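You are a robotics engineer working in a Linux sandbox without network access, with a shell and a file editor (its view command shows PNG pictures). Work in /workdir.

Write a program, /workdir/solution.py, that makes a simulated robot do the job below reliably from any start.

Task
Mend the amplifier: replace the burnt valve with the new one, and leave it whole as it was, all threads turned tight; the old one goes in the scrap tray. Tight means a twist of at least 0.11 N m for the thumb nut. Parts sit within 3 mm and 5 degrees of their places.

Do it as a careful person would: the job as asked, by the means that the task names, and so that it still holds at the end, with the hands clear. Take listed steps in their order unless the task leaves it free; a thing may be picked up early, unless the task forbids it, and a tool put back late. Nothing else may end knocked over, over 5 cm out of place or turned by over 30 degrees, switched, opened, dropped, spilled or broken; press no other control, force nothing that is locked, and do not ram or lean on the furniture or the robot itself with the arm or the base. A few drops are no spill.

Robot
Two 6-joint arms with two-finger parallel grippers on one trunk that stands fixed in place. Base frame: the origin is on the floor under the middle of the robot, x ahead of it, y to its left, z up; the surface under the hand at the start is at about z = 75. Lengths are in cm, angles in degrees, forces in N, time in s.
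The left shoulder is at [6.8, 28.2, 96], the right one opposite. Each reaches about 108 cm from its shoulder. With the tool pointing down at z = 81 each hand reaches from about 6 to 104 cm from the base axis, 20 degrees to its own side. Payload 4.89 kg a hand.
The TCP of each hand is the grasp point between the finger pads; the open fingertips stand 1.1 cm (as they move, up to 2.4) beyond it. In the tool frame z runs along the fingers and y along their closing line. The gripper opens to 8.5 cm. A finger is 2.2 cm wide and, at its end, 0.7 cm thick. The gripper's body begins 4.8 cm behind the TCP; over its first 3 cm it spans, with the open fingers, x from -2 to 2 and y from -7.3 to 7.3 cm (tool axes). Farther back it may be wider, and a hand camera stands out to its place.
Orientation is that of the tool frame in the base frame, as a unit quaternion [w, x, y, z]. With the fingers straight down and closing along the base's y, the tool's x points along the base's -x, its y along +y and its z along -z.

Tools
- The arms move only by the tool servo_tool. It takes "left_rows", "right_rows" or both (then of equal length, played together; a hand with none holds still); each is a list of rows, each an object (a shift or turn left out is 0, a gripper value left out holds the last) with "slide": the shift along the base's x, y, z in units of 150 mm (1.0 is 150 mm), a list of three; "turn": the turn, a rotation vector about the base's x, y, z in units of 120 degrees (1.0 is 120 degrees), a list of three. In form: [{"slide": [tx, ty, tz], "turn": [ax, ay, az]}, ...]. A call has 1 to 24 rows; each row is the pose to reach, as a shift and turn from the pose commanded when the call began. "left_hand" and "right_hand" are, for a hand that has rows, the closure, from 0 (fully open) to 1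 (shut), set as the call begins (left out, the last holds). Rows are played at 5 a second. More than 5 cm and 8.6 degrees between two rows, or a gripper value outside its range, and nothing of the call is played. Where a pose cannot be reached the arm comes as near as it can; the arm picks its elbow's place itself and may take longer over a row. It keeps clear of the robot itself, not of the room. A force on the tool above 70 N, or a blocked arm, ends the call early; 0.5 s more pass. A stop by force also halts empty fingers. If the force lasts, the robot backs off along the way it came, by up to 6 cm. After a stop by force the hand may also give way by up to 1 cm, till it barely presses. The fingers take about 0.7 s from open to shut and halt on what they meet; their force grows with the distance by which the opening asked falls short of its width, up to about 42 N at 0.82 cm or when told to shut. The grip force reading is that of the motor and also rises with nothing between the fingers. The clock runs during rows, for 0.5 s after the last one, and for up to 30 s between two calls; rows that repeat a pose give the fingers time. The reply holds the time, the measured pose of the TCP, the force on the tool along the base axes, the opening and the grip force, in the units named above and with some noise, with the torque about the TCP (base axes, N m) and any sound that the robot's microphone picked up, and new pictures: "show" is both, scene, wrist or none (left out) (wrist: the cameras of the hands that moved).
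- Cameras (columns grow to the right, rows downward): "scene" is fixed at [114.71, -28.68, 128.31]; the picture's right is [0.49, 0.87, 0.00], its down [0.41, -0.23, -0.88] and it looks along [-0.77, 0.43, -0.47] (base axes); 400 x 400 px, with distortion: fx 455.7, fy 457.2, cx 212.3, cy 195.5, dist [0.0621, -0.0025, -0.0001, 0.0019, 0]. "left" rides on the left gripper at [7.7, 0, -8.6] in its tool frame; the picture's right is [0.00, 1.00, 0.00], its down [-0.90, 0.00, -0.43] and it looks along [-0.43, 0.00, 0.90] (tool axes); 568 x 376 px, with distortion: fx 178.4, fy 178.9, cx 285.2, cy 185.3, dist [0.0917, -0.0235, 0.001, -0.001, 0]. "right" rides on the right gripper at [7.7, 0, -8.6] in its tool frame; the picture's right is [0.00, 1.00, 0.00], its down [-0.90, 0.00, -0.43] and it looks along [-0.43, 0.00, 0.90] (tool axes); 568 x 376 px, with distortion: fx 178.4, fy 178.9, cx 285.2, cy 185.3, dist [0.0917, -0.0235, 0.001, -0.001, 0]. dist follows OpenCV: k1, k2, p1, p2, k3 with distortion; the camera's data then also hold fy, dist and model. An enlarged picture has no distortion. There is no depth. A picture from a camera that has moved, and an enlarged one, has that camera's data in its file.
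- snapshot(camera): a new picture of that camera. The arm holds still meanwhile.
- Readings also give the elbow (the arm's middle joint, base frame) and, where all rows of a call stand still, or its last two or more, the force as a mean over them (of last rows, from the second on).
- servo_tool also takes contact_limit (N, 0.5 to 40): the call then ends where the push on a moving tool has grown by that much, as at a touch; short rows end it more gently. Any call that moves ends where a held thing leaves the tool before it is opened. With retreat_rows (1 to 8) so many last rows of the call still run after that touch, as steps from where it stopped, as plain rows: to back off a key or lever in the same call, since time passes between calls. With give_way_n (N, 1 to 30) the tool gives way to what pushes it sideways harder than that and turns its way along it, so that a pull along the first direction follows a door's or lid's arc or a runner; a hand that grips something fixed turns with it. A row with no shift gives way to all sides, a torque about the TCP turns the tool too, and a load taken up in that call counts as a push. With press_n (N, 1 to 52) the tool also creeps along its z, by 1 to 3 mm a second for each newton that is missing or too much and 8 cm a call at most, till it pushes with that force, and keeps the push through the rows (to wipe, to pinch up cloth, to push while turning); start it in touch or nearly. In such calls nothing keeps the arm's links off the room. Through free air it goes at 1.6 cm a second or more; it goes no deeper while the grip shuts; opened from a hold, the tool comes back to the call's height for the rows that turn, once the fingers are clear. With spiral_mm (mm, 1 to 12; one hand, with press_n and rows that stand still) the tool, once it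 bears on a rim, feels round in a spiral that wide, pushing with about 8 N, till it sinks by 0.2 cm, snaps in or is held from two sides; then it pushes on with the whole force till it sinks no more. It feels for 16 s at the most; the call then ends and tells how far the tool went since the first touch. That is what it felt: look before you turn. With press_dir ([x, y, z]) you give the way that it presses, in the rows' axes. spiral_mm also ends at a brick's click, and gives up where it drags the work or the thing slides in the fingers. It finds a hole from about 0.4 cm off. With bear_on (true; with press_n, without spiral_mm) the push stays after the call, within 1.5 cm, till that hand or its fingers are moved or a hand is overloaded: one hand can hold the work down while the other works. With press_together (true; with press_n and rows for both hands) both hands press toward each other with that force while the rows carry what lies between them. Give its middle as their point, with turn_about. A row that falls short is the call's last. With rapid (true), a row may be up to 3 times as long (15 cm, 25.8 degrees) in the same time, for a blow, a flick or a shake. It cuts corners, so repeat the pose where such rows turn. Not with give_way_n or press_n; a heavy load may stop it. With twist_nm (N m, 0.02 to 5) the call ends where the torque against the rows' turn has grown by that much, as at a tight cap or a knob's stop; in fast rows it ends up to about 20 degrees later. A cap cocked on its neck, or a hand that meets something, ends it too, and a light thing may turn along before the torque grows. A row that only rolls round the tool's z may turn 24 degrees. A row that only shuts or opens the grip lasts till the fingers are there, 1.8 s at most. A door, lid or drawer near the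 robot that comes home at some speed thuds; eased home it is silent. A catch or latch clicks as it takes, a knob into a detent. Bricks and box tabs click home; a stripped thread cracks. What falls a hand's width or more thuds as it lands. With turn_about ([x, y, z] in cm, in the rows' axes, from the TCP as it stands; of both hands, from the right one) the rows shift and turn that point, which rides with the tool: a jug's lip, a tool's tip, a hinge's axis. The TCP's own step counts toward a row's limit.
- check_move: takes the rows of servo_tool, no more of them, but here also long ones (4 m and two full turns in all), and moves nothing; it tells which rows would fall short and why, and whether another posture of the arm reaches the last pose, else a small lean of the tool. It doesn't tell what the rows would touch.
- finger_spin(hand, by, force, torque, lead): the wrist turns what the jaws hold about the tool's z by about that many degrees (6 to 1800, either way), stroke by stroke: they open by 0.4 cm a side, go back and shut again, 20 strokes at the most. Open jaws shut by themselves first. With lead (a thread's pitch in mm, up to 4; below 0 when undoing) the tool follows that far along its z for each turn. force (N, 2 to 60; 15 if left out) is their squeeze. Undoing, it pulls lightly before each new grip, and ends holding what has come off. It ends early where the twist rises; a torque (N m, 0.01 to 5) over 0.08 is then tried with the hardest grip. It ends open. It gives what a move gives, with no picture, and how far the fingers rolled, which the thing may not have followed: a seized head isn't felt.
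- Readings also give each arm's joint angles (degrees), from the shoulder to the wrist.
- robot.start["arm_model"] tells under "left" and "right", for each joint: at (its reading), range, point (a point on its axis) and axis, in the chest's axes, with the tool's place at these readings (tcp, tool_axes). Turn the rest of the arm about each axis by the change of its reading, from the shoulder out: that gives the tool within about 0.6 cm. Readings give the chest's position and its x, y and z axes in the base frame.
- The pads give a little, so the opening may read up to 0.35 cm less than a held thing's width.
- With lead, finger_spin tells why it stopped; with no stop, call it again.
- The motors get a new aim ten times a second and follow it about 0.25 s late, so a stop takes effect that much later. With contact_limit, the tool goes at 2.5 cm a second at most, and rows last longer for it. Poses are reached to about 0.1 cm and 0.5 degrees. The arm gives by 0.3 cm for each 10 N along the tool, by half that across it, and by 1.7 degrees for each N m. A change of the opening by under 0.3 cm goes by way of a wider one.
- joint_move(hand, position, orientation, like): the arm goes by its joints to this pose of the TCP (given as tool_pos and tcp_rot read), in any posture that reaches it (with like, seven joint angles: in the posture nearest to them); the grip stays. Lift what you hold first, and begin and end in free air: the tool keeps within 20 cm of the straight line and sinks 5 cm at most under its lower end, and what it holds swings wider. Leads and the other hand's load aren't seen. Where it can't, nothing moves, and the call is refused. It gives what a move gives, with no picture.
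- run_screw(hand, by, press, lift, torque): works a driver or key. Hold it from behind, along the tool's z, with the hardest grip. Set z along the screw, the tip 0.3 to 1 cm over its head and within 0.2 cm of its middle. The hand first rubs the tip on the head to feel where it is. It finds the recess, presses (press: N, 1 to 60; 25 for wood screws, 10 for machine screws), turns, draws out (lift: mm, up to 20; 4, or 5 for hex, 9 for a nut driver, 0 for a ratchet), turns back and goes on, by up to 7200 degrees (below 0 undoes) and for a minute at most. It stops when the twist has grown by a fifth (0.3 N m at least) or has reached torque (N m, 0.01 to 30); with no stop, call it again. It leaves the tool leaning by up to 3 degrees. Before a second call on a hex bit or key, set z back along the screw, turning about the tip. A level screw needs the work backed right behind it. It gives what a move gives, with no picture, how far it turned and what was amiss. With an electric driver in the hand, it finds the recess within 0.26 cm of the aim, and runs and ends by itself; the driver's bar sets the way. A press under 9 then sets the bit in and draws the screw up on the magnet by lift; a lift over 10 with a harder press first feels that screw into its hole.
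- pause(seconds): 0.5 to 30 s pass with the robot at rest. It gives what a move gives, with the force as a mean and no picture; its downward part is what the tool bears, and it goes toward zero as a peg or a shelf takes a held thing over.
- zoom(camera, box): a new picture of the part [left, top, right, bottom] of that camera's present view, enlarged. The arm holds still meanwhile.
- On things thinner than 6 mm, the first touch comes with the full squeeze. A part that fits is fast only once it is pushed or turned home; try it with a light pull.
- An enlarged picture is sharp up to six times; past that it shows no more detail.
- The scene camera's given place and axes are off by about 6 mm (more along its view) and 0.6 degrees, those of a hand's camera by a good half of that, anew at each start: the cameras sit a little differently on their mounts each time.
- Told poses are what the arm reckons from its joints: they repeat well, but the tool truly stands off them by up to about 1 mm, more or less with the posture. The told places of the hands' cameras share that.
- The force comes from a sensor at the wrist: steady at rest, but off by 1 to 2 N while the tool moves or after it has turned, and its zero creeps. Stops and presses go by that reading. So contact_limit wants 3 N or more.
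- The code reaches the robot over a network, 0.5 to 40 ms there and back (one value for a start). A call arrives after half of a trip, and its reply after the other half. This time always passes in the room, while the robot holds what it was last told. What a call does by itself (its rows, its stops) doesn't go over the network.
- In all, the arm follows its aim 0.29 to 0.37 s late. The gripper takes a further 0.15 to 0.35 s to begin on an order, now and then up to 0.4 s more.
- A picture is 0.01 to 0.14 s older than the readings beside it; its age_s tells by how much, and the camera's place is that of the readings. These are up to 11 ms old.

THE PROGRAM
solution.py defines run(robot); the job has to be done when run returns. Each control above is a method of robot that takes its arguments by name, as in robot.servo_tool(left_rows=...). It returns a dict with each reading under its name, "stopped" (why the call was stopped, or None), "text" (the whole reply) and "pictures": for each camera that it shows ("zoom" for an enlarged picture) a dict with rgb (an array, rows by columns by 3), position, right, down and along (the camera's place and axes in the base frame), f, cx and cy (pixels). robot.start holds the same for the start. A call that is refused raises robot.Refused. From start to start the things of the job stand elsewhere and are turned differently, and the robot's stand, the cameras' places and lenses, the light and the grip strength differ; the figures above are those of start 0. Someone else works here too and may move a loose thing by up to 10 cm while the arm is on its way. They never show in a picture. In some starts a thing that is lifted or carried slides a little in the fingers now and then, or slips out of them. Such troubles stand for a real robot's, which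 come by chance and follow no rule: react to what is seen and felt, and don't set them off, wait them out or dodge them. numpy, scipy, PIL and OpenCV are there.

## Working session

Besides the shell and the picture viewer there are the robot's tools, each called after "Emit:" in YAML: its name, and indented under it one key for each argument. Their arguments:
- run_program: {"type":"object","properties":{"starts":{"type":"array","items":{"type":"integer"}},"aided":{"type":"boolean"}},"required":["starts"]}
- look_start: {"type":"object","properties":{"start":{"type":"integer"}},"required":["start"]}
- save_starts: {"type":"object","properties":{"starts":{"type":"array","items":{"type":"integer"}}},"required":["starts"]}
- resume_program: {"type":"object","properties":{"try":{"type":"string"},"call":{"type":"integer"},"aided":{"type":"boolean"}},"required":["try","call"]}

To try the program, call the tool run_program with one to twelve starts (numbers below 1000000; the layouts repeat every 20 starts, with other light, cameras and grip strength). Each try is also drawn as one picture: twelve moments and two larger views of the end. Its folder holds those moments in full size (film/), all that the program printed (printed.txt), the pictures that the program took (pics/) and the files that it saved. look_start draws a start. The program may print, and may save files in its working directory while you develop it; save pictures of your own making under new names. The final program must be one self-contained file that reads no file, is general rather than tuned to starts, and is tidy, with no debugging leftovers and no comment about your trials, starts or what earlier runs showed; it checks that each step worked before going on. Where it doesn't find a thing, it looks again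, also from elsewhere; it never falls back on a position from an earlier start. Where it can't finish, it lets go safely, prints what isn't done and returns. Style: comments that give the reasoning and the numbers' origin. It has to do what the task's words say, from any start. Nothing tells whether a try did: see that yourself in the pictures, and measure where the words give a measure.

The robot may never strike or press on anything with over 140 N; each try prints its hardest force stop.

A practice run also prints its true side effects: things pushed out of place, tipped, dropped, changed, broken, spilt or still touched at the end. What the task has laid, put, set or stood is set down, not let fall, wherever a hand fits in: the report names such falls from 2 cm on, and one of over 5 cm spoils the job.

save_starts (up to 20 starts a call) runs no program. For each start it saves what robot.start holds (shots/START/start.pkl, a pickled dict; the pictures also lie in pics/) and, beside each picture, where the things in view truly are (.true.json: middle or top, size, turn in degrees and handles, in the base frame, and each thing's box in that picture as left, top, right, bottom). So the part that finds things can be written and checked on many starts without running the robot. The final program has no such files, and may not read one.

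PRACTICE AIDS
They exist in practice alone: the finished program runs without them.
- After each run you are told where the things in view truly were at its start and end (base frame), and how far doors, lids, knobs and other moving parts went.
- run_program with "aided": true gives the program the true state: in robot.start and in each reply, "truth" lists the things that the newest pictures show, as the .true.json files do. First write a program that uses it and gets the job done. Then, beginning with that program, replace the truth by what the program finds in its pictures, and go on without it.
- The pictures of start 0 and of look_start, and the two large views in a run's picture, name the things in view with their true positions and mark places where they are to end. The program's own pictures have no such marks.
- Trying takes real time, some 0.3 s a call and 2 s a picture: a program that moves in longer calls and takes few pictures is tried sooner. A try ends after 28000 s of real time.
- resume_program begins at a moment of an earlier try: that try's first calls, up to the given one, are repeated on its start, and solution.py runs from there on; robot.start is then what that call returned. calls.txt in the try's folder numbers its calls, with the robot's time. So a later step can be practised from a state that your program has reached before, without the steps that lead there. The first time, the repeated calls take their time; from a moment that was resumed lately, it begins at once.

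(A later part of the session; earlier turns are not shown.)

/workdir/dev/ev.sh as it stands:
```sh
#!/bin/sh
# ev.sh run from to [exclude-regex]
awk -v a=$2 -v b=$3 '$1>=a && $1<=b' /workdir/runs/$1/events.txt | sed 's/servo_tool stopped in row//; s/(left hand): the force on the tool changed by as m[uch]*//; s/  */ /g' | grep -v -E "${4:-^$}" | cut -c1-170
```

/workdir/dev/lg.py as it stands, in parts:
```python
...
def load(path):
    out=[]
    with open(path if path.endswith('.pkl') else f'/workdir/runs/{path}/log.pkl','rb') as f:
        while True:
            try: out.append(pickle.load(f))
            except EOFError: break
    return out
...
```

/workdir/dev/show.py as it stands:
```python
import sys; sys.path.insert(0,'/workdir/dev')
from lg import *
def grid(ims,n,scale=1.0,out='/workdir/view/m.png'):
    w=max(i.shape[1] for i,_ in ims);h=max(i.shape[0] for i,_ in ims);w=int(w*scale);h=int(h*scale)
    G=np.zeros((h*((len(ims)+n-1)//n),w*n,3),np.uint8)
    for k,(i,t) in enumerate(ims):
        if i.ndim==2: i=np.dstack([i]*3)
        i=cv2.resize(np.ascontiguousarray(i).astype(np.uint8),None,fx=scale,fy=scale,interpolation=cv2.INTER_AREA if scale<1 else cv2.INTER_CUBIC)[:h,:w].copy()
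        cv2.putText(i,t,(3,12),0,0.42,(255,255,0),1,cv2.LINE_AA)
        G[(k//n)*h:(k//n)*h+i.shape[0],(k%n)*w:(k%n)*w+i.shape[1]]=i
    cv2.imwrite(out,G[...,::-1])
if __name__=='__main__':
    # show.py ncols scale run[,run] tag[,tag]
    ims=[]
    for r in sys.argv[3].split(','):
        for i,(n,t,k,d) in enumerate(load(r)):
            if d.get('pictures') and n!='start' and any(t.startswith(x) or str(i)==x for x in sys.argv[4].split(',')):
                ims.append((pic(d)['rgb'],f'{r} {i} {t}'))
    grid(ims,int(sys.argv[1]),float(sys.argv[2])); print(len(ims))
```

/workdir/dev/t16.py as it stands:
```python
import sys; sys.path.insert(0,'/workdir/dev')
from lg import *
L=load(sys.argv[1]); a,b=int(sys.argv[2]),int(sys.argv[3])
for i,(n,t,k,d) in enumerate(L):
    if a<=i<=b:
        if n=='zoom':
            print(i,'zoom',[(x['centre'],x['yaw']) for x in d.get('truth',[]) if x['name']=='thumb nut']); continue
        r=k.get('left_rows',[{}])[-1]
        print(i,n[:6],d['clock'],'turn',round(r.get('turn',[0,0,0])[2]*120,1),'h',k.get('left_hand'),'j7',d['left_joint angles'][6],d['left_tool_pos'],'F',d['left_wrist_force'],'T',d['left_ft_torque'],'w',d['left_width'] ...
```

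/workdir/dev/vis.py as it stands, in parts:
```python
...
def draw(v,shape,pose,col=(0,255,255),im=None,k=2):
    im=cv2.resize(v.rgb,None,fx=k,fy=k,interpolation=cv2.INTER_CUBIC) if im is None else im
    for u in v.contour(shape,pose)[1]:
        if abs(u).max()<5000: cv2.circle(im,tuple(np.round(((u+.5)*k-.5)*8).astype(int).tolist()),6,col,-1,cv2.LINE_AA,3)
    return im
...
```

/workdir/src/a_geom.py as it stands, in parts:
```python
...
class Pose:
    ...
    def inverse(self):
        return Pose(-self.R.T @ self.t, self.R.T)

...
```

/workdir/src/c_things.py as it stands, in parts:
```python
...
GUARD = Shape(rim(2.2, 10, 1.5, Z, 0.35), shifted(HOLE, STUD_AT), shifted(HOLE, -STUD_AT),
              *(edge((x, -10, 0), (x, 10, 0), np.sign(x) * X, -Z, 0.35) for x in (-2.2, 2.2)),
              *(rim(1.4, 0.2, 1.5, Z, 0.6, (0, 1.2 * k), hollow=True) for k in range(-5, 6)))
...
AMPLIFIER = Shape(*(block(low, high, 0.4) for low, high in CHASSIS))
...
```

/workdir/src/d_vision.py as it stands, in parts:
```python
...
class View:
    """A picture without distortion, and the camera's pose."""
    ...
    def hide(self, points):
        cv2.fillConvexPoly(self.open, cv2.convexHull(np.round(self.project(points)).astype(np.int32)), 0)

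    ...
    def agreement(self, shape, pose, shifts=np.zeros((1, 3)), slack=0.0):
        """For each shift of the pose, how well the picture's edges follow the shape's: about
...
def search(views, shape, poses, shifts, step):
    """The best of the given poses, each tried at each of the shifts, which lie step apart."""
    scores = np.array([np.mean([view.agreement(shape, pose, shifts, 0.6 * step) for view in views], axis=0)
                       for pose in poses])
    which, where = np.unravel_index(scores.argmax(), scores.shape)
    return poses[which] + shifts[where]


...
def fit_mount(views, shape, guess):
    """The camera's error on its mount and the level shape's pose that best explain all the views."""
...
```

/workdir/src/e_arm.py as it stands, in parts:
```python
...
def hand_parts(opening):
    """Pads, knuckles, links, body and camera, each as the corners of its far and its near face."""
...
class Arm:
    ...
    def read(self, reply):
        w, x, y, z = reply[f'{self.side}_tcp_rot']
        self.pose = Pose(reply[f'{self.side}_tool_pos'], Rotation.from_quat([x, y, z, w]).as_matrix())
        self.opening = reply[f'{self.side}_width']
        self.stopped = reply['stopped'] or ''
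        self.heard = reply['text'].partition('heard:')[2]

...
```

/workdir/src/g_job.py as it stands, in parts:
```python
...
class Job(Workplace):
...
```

```bash
cd /workdir; echo $PYTHONPATH; sh dev/ev.sh 020_start7 60 115 'fit|best'; python dev/t16.py 020_start7 70 78 | cut -c1-260; python dev/t16.py 020_start7 109 112 | cut -c1-260
```

```text
 64 98.4 = True [58.53 -7.20 75.02 y0.4 t0.0] ERR new valve [0.13 0. 0.07] tilt 0.0/0
 64 98.4 take left nut
 64 98.4 = [66.13 6.52 90.63 y179.9 t180.0]
 67 105.1 glance left nut
 68 105.1 = [66.15 6.54 88.03 y-0.1 t0.0] ERR left nut [0.15 0.04 0.07] tilt 0.0/0
 70 108.0 glance left nut
 71 108.0 = [66.16 6.47 88.03 y-0.1 t0.0] ERR left nut [ 0.16 -0.03 0.07] tilt 0.0/0
 72 108.9 unscrew left nut
 73 176.7 ! finger_spin [] pos [66.1, 6.58, 90.88] F [-2.7, -2.2, 0.2] T 0.11 w 3.27
 74 238.5 ! finger_spin [] pos [66.06, 6.54, 91.06] F [-3.0, -2.6, 0.2] T 0.14 w 3.27
 75 301.4 ! finger_spin [] pos [66.07, 6.56, 91.33] F [-2.8, -2.4, 0.6] T 0.12 w 3.38
 76 364.3 ! finger_spin [] pos [66.06, 6.54, 91.43] F [1.0, 1.4, -0.3] T -0.07 w 3.34
 77 426.6 ! finger_spin [] pos [66.01, 6.58, 91.56] F [-3.0, -2.7, 0.3] T 0.12 w 3.23
 77 426.6 unscrew RAISED the left nut does not come off
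 77 426.6 take RAISED the left nut does not come off
 77 426.6 withdraw 
 79 429.0 inspect amplifier [66.11 -1.98 75.03 y-0.1 t0.0]
 87 439.3 = True [66.10 -1.98 75.03 y0.1 t0.0] ERR amplifier [0.1 0.02 0.08] tilt 0.0/0
 87 439.3 find left nut
 95 450.4 scan 0.7s [66.09 6.52 88.83 y0.0 t0.0] [68.95 4.72 80.25 y0.0 t90.0] [69.25 -2.18 80.25 y0.0 t90.0] [68.95 -3.98 80.25 y0.0 t90.0]
 95 450.4 inspect left nut [66.09 6.52 88.83 y0.0 t0.0]
 103 460.5 = True [66.10 6.55 88.57 y-9.1 t0.0] ERR left nut [0.1 0.05 0.11] tilt 0.0/0
 103 460.5 take left nut
 103 460.5 = [66.10 6.55 91.17 y80.9 t180.0]
 105 464.3 glance left nut
 106 464.3 = [66.04 6.52 88.57 y-9.1 t0.0] ERR left nut [0.04 0.02 0.11] tilt 0.0/0
 108 467.2 glance left nut
 109 467.2 = [66.05 6.53 88.57 y-9.1 t0.0] ERR left nut [0.05 0.03 0.11] tilt 0.0/0
 110 468.1 unscrew left nut
 111 508.1 ! finger_spin it has come off its thread and is still held [] pos [66.09, 6.55, 91.73] F [-4.9, -5.4, 0.1] T 0.21 w 2.17
 113 510.5 check_hold 
 114 510.5 = held [0.01 -0.04 2.68 y-40.3 t179.6] slant -0.4 ERR left nut [0.15 0.05 0.1 ] tilt 0.1/0
 114 510.5 park left nut
 114 510.5 = [61.10 18.06 77.70 y165.0 t179.6]
 114 510.5 set_down [61.10 18.06 77.70 y165.0 t179.6]
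70 servo_ 108.0 turn -0.0 h None j7 19.2 [66.12, 6.53, 90.66] F [0.4, 0.1, 0.1] T [-0.03, 0.06, 0.0] w 3.57 g 0.0  []
71 zoom [([66.0, 6.5, 88.7], -90.0), ([66.0, -10.5, 88.7], -90.0)]
72 servo_ 108.9 turn 0.0 h None j7 19.2 [66.13, 6.53, 90.68] F [0.0, 0.2, -0.2] T [-0.03, -0.01, 0.0] w 3.57 g 0.0  []
73 finger 176.7 turn 0 h None j7 149.2 [66.1, 6.58, 90.88] F [-2.7, -2.2, 0.2] T [0.29, -0.41, 0.11] w 3.27 g 0.1  ['fingers rolled: -850.0']
74 finger 238.5 turn 0 h None j7 149.0 [66.06, 6.54, 91.06] F [-3.0, -2.6, 0.2] T [0.35, -0.44, 0.14] w 3.27 g 0.0  ['fingers rolled: -720.0']
75 finger 301.4 turn 0 h None j7 149.0 [66.07, 6.56, 91.33] F [-2.8, -2.4, 0.6] T [0.32, -0.41, 0.12] w 3.38 g 0.1  ['fingers rolled: -720.0']
76 finger 364.3 turn 0 h None j7 -36.6 [66.06, 6.54, 91.43] F [1.0, 1.4, -0.3] T [-0.19, 0.17, -0.07] w 3.34 g 0.1  ['fingers rolled: -295.0']
77 finger 426.6 turn 0 h None j7 152.3 [66.01, 6.58, 91.56] F [-3.0, -2.7, 0.3] T [0.35, -0.45, 0.12] w 3.23 g 0.1  ['fingers rolled: -731.0']
78 servo_ 427.8 turn 0.0 h 0.5023529411764706 j7 152.3 [66.01, 6.58, 91.56] F [-2.9, -2.9, 0.4] T [0.38, -0.43, 0.13] w 4.26 g 0.1  []
109 zoom [([66.0, 6.5, 89.2], 148.0), ([66.0, -10.5, 88.7], -90.0)]
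110 servo_ 468.1 turn 0.0 h None j7 -79.7 [65.99, 6.58, 91.19] F [-0.2, 0.1, 0.0] T [-0.02, -0.03, -0.01] w 3.57 g 0.0  []
111 finger 508.1 turn 0 h None j7 150.1 [66.09, 6.55, 91.73] F [-4.9, -5.4, 0.1] T [0.73, -0.73, 0.21] w 2.17 g 31.9 it has come off its thread and is still held ['fingers rolled: -412.0']
112 servo_ 509.3 turn 0.0 h None j7 150.1 [66.07, 6.56, 93.2] F [0.2, 0.1, -0.6] T [-0.02, 0.03, 0.0] w 2.17 g 31.8  []
```

```bash
cd /workdir; for s in 5 7 9 10 12 13; do echo "== $s"; grep -E "RAISED|left the tool" runs/020_start$s/events.txt | sed 's/  */ /g' | cut -c1-200 | head -12; done
```

```text
== 5
 270 848.3 ! servo_tool stopped in row 7 (left hand): the held thing left the tool; the comman [] pos [63.05, 55.97, 92.52] F [0.2, 0.2, 0.3] T 0.03 w 3.57
 270 848.3 take RAISED the guard slipped out of the fingers
== 7
 77 426.6 unscrew RAISED the left nut does not come off
 77 426.6 take RAISED the left nut does not come off
 334 1091.7 glance RAISED the left nut is not where it was
 334 1091.7 take RAISED the left nut is not where it was
 334 1091.7 screw_on RAISED the left nut is not where it was
== 9
 75 117.0 take RAISED the left nut is stuck
 88 133.5 take RAISED the left nut is stuck
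 100 147.0 take RAISED the left nut is stuck
 112 160.9 take RAISED the left nut is stuck
 124 174.6 take RAISED the left nut is stuck
 136 188.5 take RAISED the left nut is stuck
 148 202.2 take RAISED the left nut is stuck
 161 217.8 take RAISED the left nut is stuck
== 10
 270 881.8 ! servo_tool stopped in row 9 (left hand): the held thing left the tool; the comman ['heard: thud'] pos [69.95, 38.74, 93.49] F [-0.1, 1.0, 0.1] T 0.01 w 3.64
 270 881.8 sight RAISED the guard slipped out of the fingers
 270 881.8 seat RAISED the guard slipped out of the fingers
 337 988.9 glance RAISED the left nut is not where it was
 337 988.9 take RAISED the left nut is not where it was
 337 988.9 screw_on RAISED the left nut is not where it was
== 12
 75 115.7 ! servo_tool stopped in row 3 (left hand): the held thing left the tool; the comman [] pos [61.14, 11.43, 93.9] F [0.2, -0.2, 0.2] T -0.01 w 1.36
 75 115.7 take RAISED the left nut slipped out of the fingers
== 13
 355 1110.8 take RAISED the right nut slipped out of the fingers
 355 1110.8 screw_on RAISED the right nut slipped out of the fingers
 395 1172.0 ! servo_tool stopped in row 8 (left hand): the held thing left the tool; the comman ['heard: thud'] pos [66.05, 25.09, 93.52] F [2.8, 5.9, -7.7] T -0.11 w 1.6
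 395 1172.0 sight RAISED the right nut slipped out of the fingers
 395 1172.0 seat RAISED the right nut slipped out of the fingers
 395 1172.0 screw_on RAISED the right nut slipped out of the fingers
```

```bash
cd /workdir; for s in 019_start0 019_start15 020_start5 020_start7 020_start10 020_start12 020_start13; do echo "== $s"; awk '/ seat /{p=1; printf "%s %s %s: ", $1,$4,$5} p&&/! servo/{printf "|"} p&&/sight/{getline; getline; printf " %s", $0 ~ /=/ ? substr($0, index($0,"=")) : ""} / confirm /{if(p) print ""; p=0}' runs/$s/events.txt | cut -c1-200; done; grep -h -A8 " confirm " runs/020_start*/events.txt runs/019_start*/events.txt | grep -E "= (True|False)" | sed 's/  */ /g' | awk '{$1="";$2="";print}' | sort -k9 | cut -c1-120
```

```text
== 019_start0
204 new valve:  = [ 0.03 -0.01  0.  ]|
237 can 0.80:  = [ 0.02  0.01 -0.  ]|||||
299 guard 1.20:  = [0.01 0.05 0.  ] = [-0.06  0.    0.  ]|
333 left nut:  = [-0.13  0.01  0.  ]|||
379 right nut:  = [0.07 0.03 0.  ]|||
== 019_start15
202 new valve:  = [0.05 0.01 0.  ]|
258 new valve:  = [ 0.01 -0.02  0.  ]|
292 can 0.80:  = [0.04 0.01 0.  ]|
327 guard 1.20:  = [-0.06  0.01 -0.  ] = [-0.07 -0.02 -0.  ]|
363 left nut:  = [-0.06  0.03  0.  ]|||
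408 right nut:  = [0.03 0.   0.  ]|||
== 020_start5
204 new valve:  = [0.01 0.   0.  ]|
236 can 0.80:  = [ 0.04  0.01 -0.  ]|
310 guard 1.20:  = [-0.07 -0.02 -0.  ] = [-0.03 -0.01 -0.  ]|
346 left nut:  = [ 0.03 -0.03  0.  ]|||
393 right nut:  = [-0.04  0.05  0.  ]|||
== 020_start7
238 new valve:  = [0.01 0.05 0.  ]|
273 can 0.80:  = [-0.02 -0.06 -0.  ]|
305 guard 1.20:  = [-0.    0.06  0.  ] = [0.03 0.07 0.  ]|
373 left nut:  = [-0.02  0.1   0.  ]||||||
457 right nut:  = [ 0.05 -0.02  0.  ]|||
== 020_start10
201 new valve:  = [0.06 0.04 0.  ]|
234 can 0.80:  = [ 0.12  0.06 -0.  ]|
269 guard 1.20:  270 RAISED the: 309 guard 1.20:  = [ 0.02  0.05 -0.  ] = [ 0.01  0.03 -0.  ]|
377 left nut:  = [0.02 0.04 0.  ]||||||
456 right nut:  = [-0.07  0.04  0.  ]|||||
== 020_start12
241 new valve:  = [0.06 0.17 0.  ]|
276 can 0.80:  = [ 0.05  0.04 -0.  ]|
309 guard 1.20:  = [ 0.06  0.2  -0.  ] = [ 0.    0.19 -0.  ]|
343 left nut:  = [-0.05  0.05  0.  ]|||
392 right nut:  = [-0.03 -0.01  0.  ]|||
== 020_start13
202 new valve:  = [-0.02  0.11  0.  ]|
236 can 0.80:  = [ 0.   0.1 -0. ]|
271 guard 1.20:  = [0.04 0.11 0.  ] = [-0.05  0.08  0.  ]|
305 left nut:  = [-0.08 -0.01  0.  ]|||
393 right nut:  395 RAISED the: 490 right nut:  = [-0.08  0.01  0.  ]|||||
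  = True [81.00 2.98 75.02 y-0.1 t0.0] ERR amplifier [-0. -0.02 0.07] tilt 0.0/0
  = True [66.00 12.95 79.18 y-3.7 t0.0] ERR can [ 0. -0.05 -0.01] tilt 0.0/0
  = True [61.02 2.98 79.30 y-2.9 t0.0] ERR can [ 0.02 -0.02 0.11] tilt 0.0/0
  = True [61.03 12.99 79.30 y1.7 t0.0] ERR can [ 0.03 -0.01 0.11] tilt 0.0/0
  = True [81.00 2.98 79.27 y-0.1 t0.0] ERR can [-0. -0.02 0.08] tilt 0.0/0
  = True [65.99 12.97 79.22 y0.8 t0.0] ERR can [-0.01 -0.03 0.03] tilt 0.0/0
  = True [66.09 -1.97 79.29 y0.3 t0.0] ERR can [0.09 0.03 0.1 ] tilt 0.0/0
  = True [71.11 13.06 79.29 y-4.0 t0.0] ERR can [0.11 0.06 0.1 ] tilt 0.0/0
  = True [65.95 12.96 86.51 y-0.1 t0.0] ERR guard [-0.05 -0.04 0.06] tilt 0.0/0
  = True [65.95 12.96 86.53 y-0.1 t0.0] ERR guard [-0.05 -0.04 0.08] tilt 0.0/0
  = True [61.01 2.92 86.58 y-0.2 t0.0] ERR guard [0.01 0.02 0.13] tilt 0.0/0
  = True [81.01 2.94 86.54 y-0.6 t0.0] ERR guard [0.01 0.04 0.09] tilt 0.0/0
  = True [61.07 13.01 86.57 y-0.3 t0.0] ERR guard [0.07 0.01 0.12] tilt 0.0/0
  = True [66.05 -2.01 86.58 y-0.1 t1.8] ERR guard [0.07 0.09 0.12] tilt 1.8/0
  = True [71.15 13.06 86.60 y-0.1 t0.0] ERR guard [0.15 0.06 0.15] tilt 0.0/0
  = True [61.01 11.46 88.07 y1.0 t0.0] ERR left nut [ 0.01 -0.04 0.11] tilt 0.0/0
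  = True [81.02 11.50 88.01 y9.6 t0.0] ERR left nut [ 0.02 -0. 0.05] tilt 0.0/0
  = True [66.00 21.45 88.02 y6.2 t0.0] ERR left nut [-0. -0.05 0.06] tilt 0.0/0
  = True [65.98 21.47 88.05 y-5.9 t0.0] ERR left nut [-0.02 -0.03 0.09] tilt 0.0/0
  = True [61.04 21.52 88.07 y9.9 t0.0] ERR left nut [0.04 0.02 0.11] tilt 0.0/0
  = True [71.13 21.58 88.10 y-3.5 t0.0] ERR left nut [0.13 0.08 0.14] tilt 0.0/0
  = True [66.06 6.57 88.08 y-3.7 t0.0] ERR left nut [0.16 0.07 0.12] tilt 0.0/0
  = True [81.00 2.96 79.41 y-0.5 t0.0] ERR new valve [ 0. -0.04 0.16] tilt 0.0/0
  = True [66.01 12.96 79.29 y0.7 t0.0] ERR new valve [ 0.01 -0.04 -0.06] tilt 0.0/0
  = True [66.01 12.95 79.40 y0.5 t0.0] ERR new valve [ 0.01 -0.05 0.15] tilt 0.0/0
  = False [81.03 2.94 79.34 y0.1 t0.1] ERR new valve [ 0.03 -0.06 -0.01] tilt 0.1/0
  = True [61.06 12.99 79.45 y-1.1 t0.0] ERR new valve [ 0.06 -0.01 0.1 ] tilt 0.0/1
  = True [60.97 2.84 79.28 y2.5 t0.0] ERR new valve [-0.03 -0.06 -0.07] tilt 0.0/1
  = True [66.11 -2.03 79.38 y1.9 t0.0] ERR new valve [0.11 0.07 0.03] tilt 0.0/1
  = True [71.15 13.09 79.41 y1.3 t0.0] ERR new valve [0.15 0.09 0.06] tilt 0.0/1
  = True [81.01 -5.54 88.03 y-6.4 t0.0] ERR right nut [ 0.01 -0.04 0.07] tilt 0.0/0
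  = True [61.00 -5.51 88.11 y-3.8 t0.0] ERR right nut [-0. -0.01 0.15] tilt 0.0/0
  = True [66.00 4.44 88.03 y5.4 t0.0] ERR right nut [-0. -0.06 0.07] tilt 0.0/0
  = True [65.98 4.47 88.05 y3.4 t0.0] ERR right nut [-0.02 -0.03 0.09] tilt 0.0/0
  = True [61.04 4.51 88.08 y5.5 t0.0] ERR right nut [0.04 0.01 0.12] tilt 0.0/0
  = True [66.11 -10.47 88.05 y-5.7 t0.0] ERR right nut [0.11 0.03 0.09] tilt 0.0/0
  = True [71.11 4.57 88.09 y-2.9 t0.0] ERR right nut [0.11 0.07 0.13] tilt 0.0/0
```

```bash
cd /workdir; sh dev/ev.sh 020_start13 343 492 'fit|best|^[0-9 .]*= \[[^=]*t1[78]' | cut -c1-150; echo; sh dev/ev.sh 020_start10 268 310 'fit|best'| cut -c1-150
```

```text
 345 1093.8 = True [65.98 21.47 88.05 y-5.9 t0.0] ERR left nut [-0.02 -0.03 0.09] tilt 0.0/0
 345 1093.8 screw_on right nut
 345 1093.8 take right nut
 348 1103.8 glance right nut
 349 1103.8 = [67.05 38.96 75.04 y-114.4 t0.8] ERR right nut [-0.05 -0.03 0.08] tilt 0.8/0
 351 1106.8 glance right nut
 352 1106.8 = [67.02 38.97 75.04 y-114.4 t0.8] ERR right nut [-0.08 -0.02 0.08] tilt 0.8/0
 355 1110.8 take RAISED the right nut slipped out of the fingers
 355 1110.8 screw_on RAISED the right nut slipped out of the fingers
 355 1110.8 withdraw 
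 357 1114.3 screw_on right nut
 357 1114.3 inspect amplifier [65.93 12.99 75.02 y-0.1 t0.0]
 365 1125.2 = True [65.97 13.00 75.02 y0.2 t0.0] ERR amplifier [-0.03 0.01 0.07] tilt 0.0/0
 365 1125.2 find right nut
 373 1137.5 scan 0.1s [67.03 38.92 75.02 y0.0 t0.0] [67.03 39.22 75.02 y0.0 t0.0]
 373 1137.5 inspect right nut [67.03 38.92 75.02 y0.0 t0.0]
 381 1147.0 = True [67.08 38.98 74.96 y5.8 t0.0] ERR right nut [-0.02 -0.02 -0. ] tilt 0.0/0
 381 1147.0 take right nut
 384 1156.0 glance right nut
 385 1156.0 = [67.07 38.95 74.96 y5.8 t0.0] ERR right nut [-0.03 -0.05 -0. ] tilt 0.0/0
 387 1158.9 glance right nut
 388 1158.9 = [67.11 38.92 74.96 y5.8 t0.0] ERR right nut [ 0.01 -0.08 -0. ] tilt 0.0/0
 392 1165.2 check_hold 
 393 1165.2 = held [-0.06 -0.02 2.62 y90.5 t179.6] slant 0.3 ERR right nut [-0. -0.08 -0.05] tilt 0.3/0
 393 1165.2 seat right nut 0.85 4 
 393 1165.2 sight [ 0. -8.5 13.5] [66.03 4.46 90.64 y-44.2 t179.6] [2. 0. 0.]
 395 1172.0 ! 8 (left hand): the held thing left the tool; the comman ['heard: thud'] pos [66.05, 25.09, 93.52] F [2.8, 5.9, -7.7] T -0.11 w 1.6
 395 1172.0 sight RAISED the right nut slipped out of the fingers
 395 1172.0 seat RAISED the right nut slipped out of the fingers
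 395 1172.0 screw_on RAISED the right nut slipped out of the fingers
 395 1172.0 withdraw 
 396 1173.0 screw_on right nut
 396 1173.0 inspect amplifier [65.97 13.00 75.02 y0.2 t0.0]
 405 1184.4 = True [65.98 13.00 75.02 y0.3 t0.0] ERR amplifier [-0.02 0.01 0.07] tilt 0.0/0
 405 1184.4 find right nut
 413 1195.6 scan 0.3s [65.71 21.53 90.98 y180.0 t180.0] [68.78 16.92 80.24 y72.0 t90.0] [63.69 17.16 80.24 y-96.0 t90.0] [69.84 14.22 80.24 y108.0 t90
 413 1195.6 inspect right nut [65.71 21.53 90.98 y180.0 t180.0]
 421 1205.4 = False [66.01 25.13 90.90 y-117.2 t0.2] ERR right nut [0.01 3.63 2.94] tilt 0.2/0
 421 1205.4 inspect right nut [68.78 16.92 80.24 y72.0 t90.0]
 429 1215.3 = False [66.01 25.13 90.90 y-117.2 t0.2] ERR right nut [0.01 3.63 2.94] tilt 0.2/0
 429 1215.3 inspect right nut [63.69 17.16 80.24 y-96.0 t90.0]
 437 1225.2 = False [66.01 25.13 90.90 y-117.2 t0.2] ERR right nut [0.01 3.63 2.94] tilt 0.2/0
 437 1225.2 inspect right nut [69.84 14.22 80.24 y108.0 t90.0]
 445 1235.1 = False [66.01 25.13 90.90 y-117.2 t0.2] ERR right nut [0.01 3.63 2.94] tilt 0.2/0
 445 1235.1 survey 0
 469 1267.6 scan 2.8s [72.68 46.80 75.02 y0.0 t0.0] [65.78 21.60 90.98 y180.0 t180.0] [69.38 14.10 80.65 y180.0 t180.0] [61.44 15.00 76.09 y0.0 t90.0]
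 469 1267.6 inspect right nut [72.68 46.80 75.02 y0.0 t0.0]
 477 1280.3 = True [72.63 46.76 74.91 y4.3 t0.0] ERR right nut [ 0.03 -0.04 -0.05] tilt 0.0/0
 477 1280.3 take right nut
 481 1293.0 glance right nut
 482 1293.0 = [72.66 46.67 74.91 y4.3 t0.0] ERR right nut [ 0.06 -0.13 -0.05] tilt 0.0/0
 484 1295.9 glance right nut
 485 1295.9 = [72.69 46.64 74.91 y4.3 t0.0] ERR right nut [ 0.09 -0.16 -0.05] tilt 0.0/0
 489 1301.7 check_hold 
 490 1301.7 = held [-0.05 -0.01 2.72 y90.4 t179.7] slant -0.1 ERR right nut [-0.01 -0.11 -0.13] tilt 0.1/0
 490 1301.7 seat right nut 0.85 4 
 490 1301.7 sight [ 0. -8.5 13.5] [66.04 4.44 90.74 y-44.3 t179.7] [2. 0. 0.]

 268 879.5 check_hold 
 269 879.5 = held [-0.06 -0.01 2.36 y-90.0 t179.7] slant -0.0 ERR guard [0.1 0.12 0.1 ] tilt 0.2/0
 269 879.5 seat guard 1.20 4 
 269 879.5 = [71.07 12.94 88.91 y-90.0 t179.7]
 269 879.5 sight [ 0. 8.5 12.5] [71.07 12.94 88.91 y-90.0 t179.7] 6 -6.00 0
 270 881.8 ! 9 (left hand): the held thing left the tool; the comman ['heard: thud'] pos [69.95, 38.74, 93.49] F [-0.1, 1.0, 0.1] T 0.01 w 3.64
 270 881.8 sight RAISED the guard slipped out of the fingers
 270 881.8 seat RAISED the guard slipped out of the fingers
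 270 881.8 withdraw 
 271 882.9 inspect amplifier [71.10 13.00 75.05 y0.1 t0.0]
 280 895.5 = True [71.11 13.07 75.05 y0.1 t0.0] ERR amplifier [0.11 0.07 0.1 ] tilt 0.0/0
 280 895.5 find guard
 288 908.2 scan 0.5s [78.47 49.80 75.05 y0.2 t0.0] [78.47 43.80 75.05 y0.2 t0.0]
 288 908.2 inspect guard [78.47 49.80 75.05 y0.2 t0.0]
 296 919.0 = True [78.41 49.88 75.05 y2.2 t2.6] ERR guard [ 0.15 -1.12 0.1 ] tilt 2.6/0
 296 919.0 take guard
 296 919.0 = [78.52 49.89 77.44 y-87.8 t177.4]
 300 932.4 glance guard
 301 932.4 = [78.38 51.15 75.05 y2.2 t2.6] ERR guard [0.11 0.15 0.1 ] tilt 2.6/0
 303 935.6 glance guard
 304 935.6 = [78.38 51.16 75.05 y2.2 t2.6] ERR guard [0.11 0.16 0.1 ] tilt 2.6/0
 308 942.4 check_hold 
 309 942.4 = held [-0.08 -0.02 2.32 y-89.9 t179.6] slant 0.1 ERR guard [0.06 0.18 0.07] tilt 3.0/0
 309 942.4 seat guard 1.20 4 
 309 942.4 = [71.08 12.99 88.87 y-89.9 t179.6]
 309 942.4 sight [ 0. 8.5 12.5] [71.08 12.99 88.87 y-89.9 t179.6] 6 -6.00 0
```

View /workdir/runs/020_start13/film.png

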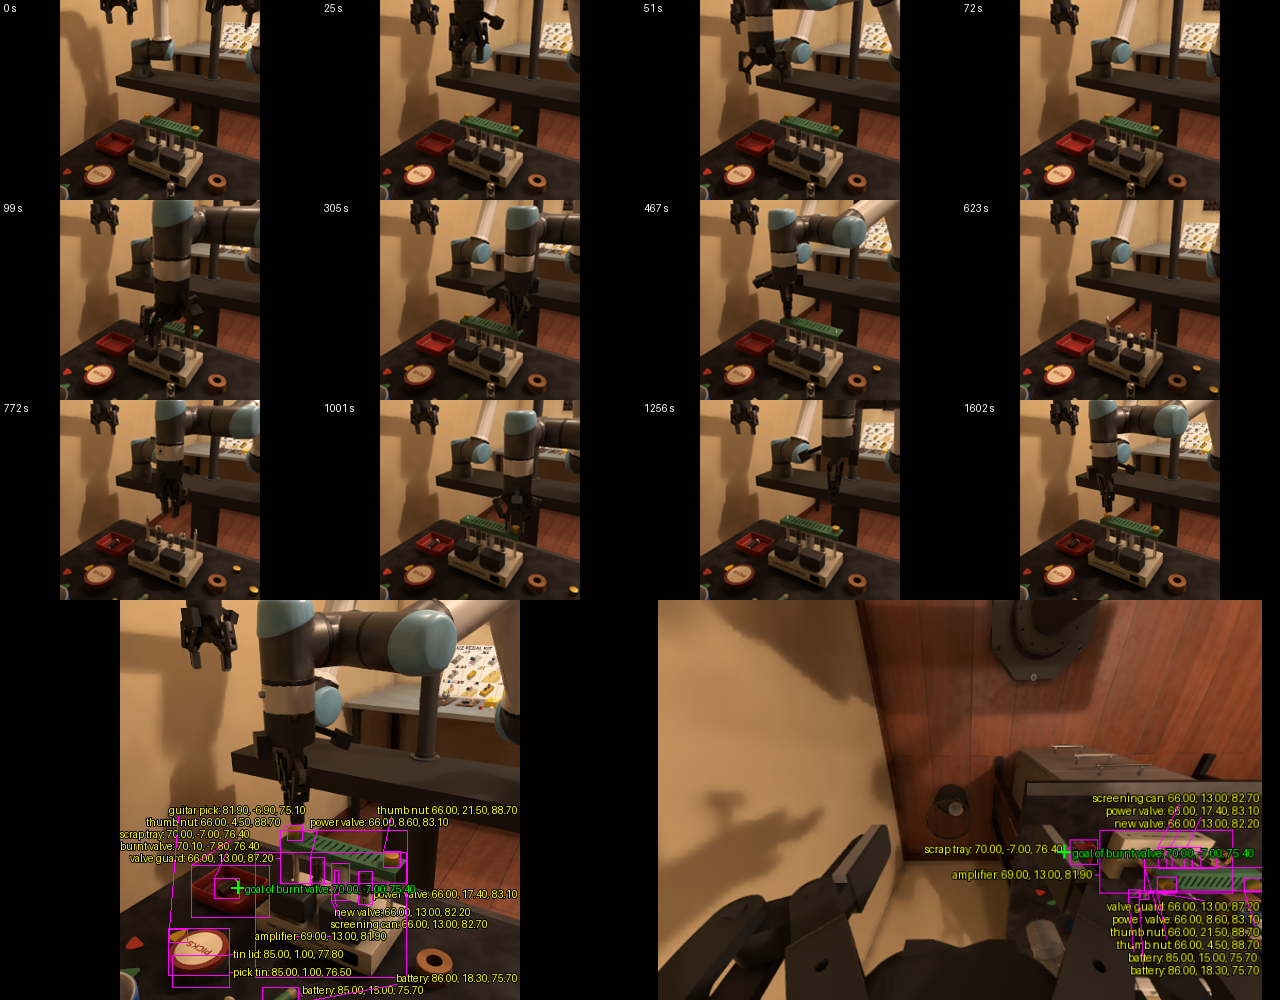

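```bash
cd /workdir; cat > dev/agr.py <<'E'
import sys,re,glob,collections
st=collections.defaultdict(list)
for pat in sys.argv[1:]:
  for f in sorted(glob.glob(f'/workdir/runs/{pat}*/events.txt')):
    last=None; cur=None; ctx=''
    for l in open(f):
        w=l.split(); 
        if len(w)<3: continue
        if w[2]=='fit': last=float(w[-1])
        elif w[2] in('inspect','glance','sight','check_hold') and 'RAISED' not in l:
            cur=w[2]+' '+' '.join(x for x in w[3:5] if x.isalpha())
            if w[2]=='sight': cur='sight '+l.split(']')[0].split()[-1][:4]
        elif (w[2]=='=' or 'RAISED' in l) and cur and last is not None:
            if cur.startswith('check_hold'):
                m=re.search(r'ERR ([a-z ]+) ',l); cur='check_hold '+(m.group(1) if m else '')
            st[cur.replace('left ','').replace('right ','')+(' NO' if 'False' in l or 'RAISED' in l else '')].append(last); cur=None; last=None
for k in sorted(st):
    v=sorted(st[k]); print(f'{k:30s} n={len(v):3d} low',v[:5],'med',v[len(v)//2],'max',v[-1])
E
python dev/agr.py 019 020_start5 020_start7 020_start1
```

```text
check_hold burnt valve         n=  7 low [0.73, 0.74, 0.75, 0.77, 0.81] med 0.77 max 0.87
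check_hold can                 n= 21 low [0.66, 0.73, 0.74, 0.75, 0.75] med 0.82 max 0.86
check_hold guard               n= 22 low [0.66, 0.67, 0.67, 0.68, 0.69] med 0.75 max 0.88
check_hold new valve           n= 16 low [0.55, 0.56, 0.56, 0.57, 0.59] med 0.63 max 0.82
check_hold nut                 n= 43 low [0.59, 0.62, 0.62, 0.62, 0.63] med 0.72 max 0.89
glance burnt valve             n= 14 low [0.61, 0.64, 0.67, 0.67, 0.68] med 0.7 max 0.77
glance can                     n= 28 low [0.66, 0.67, 0.7, 0.7, 0.71] med 0.8 max 0.91
glance guard                   n= 32 low [0.63, 0.69, 0.69, 0.7, 0.7] med 0.84 max 0.97
glance new valve               n= 16 low [0.6, 0.62, 0.76, 0.77, 0.77] med 0.8 max 0.87
glance nut                     n= 65 low [0.6, 0.63, 0.64, 0.64, 0.65] med 0.74 max 0.86
glance nut NO                  n=  2 low [0.03, 0.2] med 0.2 max 0.2
glance scrap tray              n=  7 low [0.69, 0.72, 0.73, 0.73, 0.73] med 0.73 max 0.8
inspect amplifier              n=  9 low [0.43, 0.44, 0.45, 0.45, 0.47] med 0.47 max 0.68
inspect burnt valve            n=  7 low [0.6, 0.61, 0.63, 0.66, 0.68] med 0.66 max 0.76
inspect can                    n=  7 low [0.71, 0.73, 0.73, 0.75, 0.75] med 0.75 max 0.77
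inspect guard                  n=  9 low [0.7, 0.74, 0.76, 0.76, 0.76] med 0.76 max 0.98
inspect new valve              n= 15 low [0.4, 0.55, 0.56, 0.57, 0.58] med 0.63 max 0.84
inspect new valve NO           n=  1 low [0.49] med 0.49 max 0.49
inspect nut                    n= 20 low [0.64, 0.65, 0.65, 0.67, 0.68] med 0.72 max 0.9
inspect nut NO                 n=  4 low [0.16, 0.22, 0.22, 0.38] med 0.22 max 0.38
inspect scrap tray             n= 14 low [0.73, 0.78, 0.78, 0.79, 0.79] med 0.8 max 0.84
sight 12.5                     n= 14 low [0.5, 0.53, 0.55, 0.56, 0.58] med 0.6 max 0.64
sight 13.5                     n= 14 low [0.62, 0.66, 0.7, 0.74, 0.75] med 0.83 max 0.93
sight 4.8                      n=  3 low [0.87, 0.88, 0.89] med 0.88 max 0.89
sight 6.                       n= 10 low [0.61, 0.64, 0.66, 0.69, 0.75] med 0.83 max 0.9
sight 7.                       n=  2 low [0.72, 0.73] med 0.73 max 0.73
```

```bash
cd /workdir; cat dev/vis.py; cat dev/t10.py | head -40; cat dev/ed.py
```

```text
import sys; sys.path.insert(0,'/workdir/dev')
from show import *
import glob
for f in sorted(glob.glob('/workdir/src/*.py')): exec(compile(open(f).read(),f,'exec'))
def draw(v,shape,pose,col=(0,255,255),im=None,k=2):
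    im=cv2.resize(v.rgb,None,fx=k,fy=k,interpolation=cv2.INTER_CUBIC) if im is None else im
    for u in v.contour(shape,pose)[1]:
        if abs(u).max()<5000: cv2.circle(im,tuple(np.round(((u+.5)*k-.5)*8).astype(int).tolist()),6,col,-1,cv2.LINE_AA,3)
    return im
def truth(d,name): return [t for t in d.get('truth',[]) if t['name']==name]
def logs():
    M=pickle.load(open('/workdir/dev/mounts.pkl','rb'))
    for s in range(12):
        if s in (9,10): continue
        yield s,load('014_start0' if s==0 else f'015_start{s}'),M[s]
def view(d,q):
    v=View(pic(d)); v.camera=v.told@Pose().nudged(q[:6]); return v
def tool(d,side='left'):
    w=d[side+'_tcp_rot']; return Pose(d[side+'_tool_pos'],Rotation.from_quat([*w[1:],w[0]]).as_matrix())
def tagged(L,tag):
    last=None
    for n,t,k,d in L:
        if 'clock' in d: last=d
        if t==tag and k.get('camera')=='left': yield d,last
from vis import *
import time
class Rb: pass
def getviews(L,tag,mount,A):
    out=[]
    for d,last in tagged(L,tag):
        if 'zoom' not in d['pictures']: continue
        A.read(last); v=View(pic(d),mount)
        for part in hand_parts(A.opening)[:-2]: v.hide(A.pose(part.reshape(-1,3)))
        out.append(v)
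    return out
if __name__=='__main__':
  ims=[]
  for run in sys.argv[1:]:
    L=load(run); r=Rb(); r.start=pickle.load(open('/workdir/shots/0/start.pkl','rb')); W=Workplace(r); A=W.arms[0]
    T={t['name']:np.array(t.get('centre',t.get('top'))) for n,_,k,d in L for t in d.get('truth',[])}
    c=T['valve guard']; t0=time.time()
    V=getviews(L,'first',None,A)
    ps=scan(V,W.guard,lattice(28,.5)+[68,10,86.5],[turn(y*Z) for y in range(-90,90,5)],.5)
    print('guard',[(np.round(p.t-c,1)[:2].tolist(),round(p.yaw)) for p in ps],round(time.time()-t0,1))
    m,g,a=fit_mount(getviews(L,'cal',None,A),GUARD,ps[0]); print(np.round(g.t-c,2),g.yaw,a)
    V=getviews(L,'survey',m,A); t0=time.time()
    pl=lattice(45,.3); pl=pl[abs(pl[:,0])<18]+[c[0]+2,c[1]+8,75]
    ps=scan(V,W.valve,pl,[np.eye(3)],.3); print('valve',[(np.round(p.t-T['new valve'],1)[:2].tolist(),np.round(np.sort([v.agreement(VALVE,p,slack=.18)[0] for v in V])[-3:].mean(),2).item()) for p in ps],round(time.time()-t0,1))
    VV=getviews(L,'valve',m,A); p,a=fit(VV,VALVE,search(VV,VALVE,[ps[0]],lattice(.6,.06),.06),[.2,.2,.2,2,2,HELD]); print(np.round(p.t-T['new valve'],2),round(p.tilt,1),a)
    t0=time.time(); pl2=lattice(45,.5); pl2=pl2[abs(pl2[:,0])<18]+[c[0]+2,c[1]+8,75]
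    ps=scan(V,W.tray,pl2,[turn(y*Z) for y in range(-90,90,10)],.5); print('tray',[(np.round(p.t-T['scrap tray'],1)[:2].tolist(),round(p.yaw)) for p in ps],round(time.time()-t0,1))
    VV=getviews(L,'tray',m,A); p,a=fit(VV,TRAY,search(VV,TRAY,[ps[0]],lattice(.6,.06),.06),[.2,.2,.2,2,2,5]); print(np.round(p.t-T['scrap tray'],2),round(p.yaw,1),a)
    ims.append((draw(VV[1],TRAY,p,k=1),''))
    t0=time.time(); pts=carve(V,pl2); print('carve',len(pts),round(time.time()-t0,1))
    im=np.zeros((376,568),np.uint8)
    for q in pts: 
        x,y=int((q[1]-c[1]+38)*6),int((q[0]-c[0]+20)*6); im[y:y+3,x:x+3]=70+(q[2]-75)*25
    ims.append((im,run))
    tone=np.median(np.concatenate([v.pick(v.tone,pl2)[v.pick(v.open,pl2)>0] for v in V]),axis=0)
    for k in (4,): ims.append((np.where(V[k].bare(tone)[...,None],V[k].rgb*[1,1,0]+[0,0,120],V[k].rgb),''))
  grid(ims,3,1)
def sub(path, old, new, count=1):
    path='/workdir/src/'+path
    s=open(path).read()
    assert old in s, (path, old)
    open(path,'w').write(s.replace(old,new,count))
def between(path, a, b, new):
    path='/workdir/src/'+path
    s=open(path).read()
    i=s.index(a); j=s.index(b,i+1) if b else len(s)
    open(path,'w').write(s[:i]+new+s[j:])
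```

```bash
cd /workdir; cat > dev/rv.py <<'E'
from vis import *
class Rb: pass
def setup(run):
    L=load(run); r=Rb(); r.start=pickle.load(open('/workdir/shots/0/start.pkl','rb')); W=Job(r); A=W.arm=W.arms[0]
    return L,W,A
def views_of(L,A,idx,mount):
    out=[]
    for i in idx:
        d=L[i][3]; last=next(L[j][3] for j in range(i,-1,-1) if 'left_width' in L[j][3])
        A.read(last); v=View(pic(d),mount)
        for part in hand_parts(A.opening)[:-2]: v.hide(A.pose(part.reshape(-1,3)))
        out.append(v)
    return out
def zooms(L,tag): return [i for i,(n,t,k,d) in enumerate(L) if n=='zoom' and t.split('/')[-1]==tag and k['camera']=='left']
def tr(L,name,i=None):
    for n,_,k,d in (L if i is None else L[i::-1]):
        for t in d.get('truth',[]):
            if t['name']==name: return t
def mount_of(L,A):
    c=np.array(tr(L,'valve guard')['centre'])
    m,g,a=fit_mount(views_of(L,A,zooms(L,'calibrate')[:5],None),GUARD,Pose(c-.7*Z)); return m,g,a
E
cat > dev/t18.py <<'E'
from rv import *
ims=[]
for run in ('020_start13','020_start10','020_start7'):
    L,W,A=setup(run); m,g,a=mount_of(L,A); amp=g@W.guard.home.inverse()
    V=views_of(L,A,zooms(L,'inspect:amplifier')[:3],m)
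    ims+=[(draw(v,AMPLIFIER,amp,k=1),f'{v.agreement(AMPLIFIER,amp)[0]:.2f}') for v in V]
grid(ims,3,1)
E
cd dev && python t18.py
```

```text
(no output)
```

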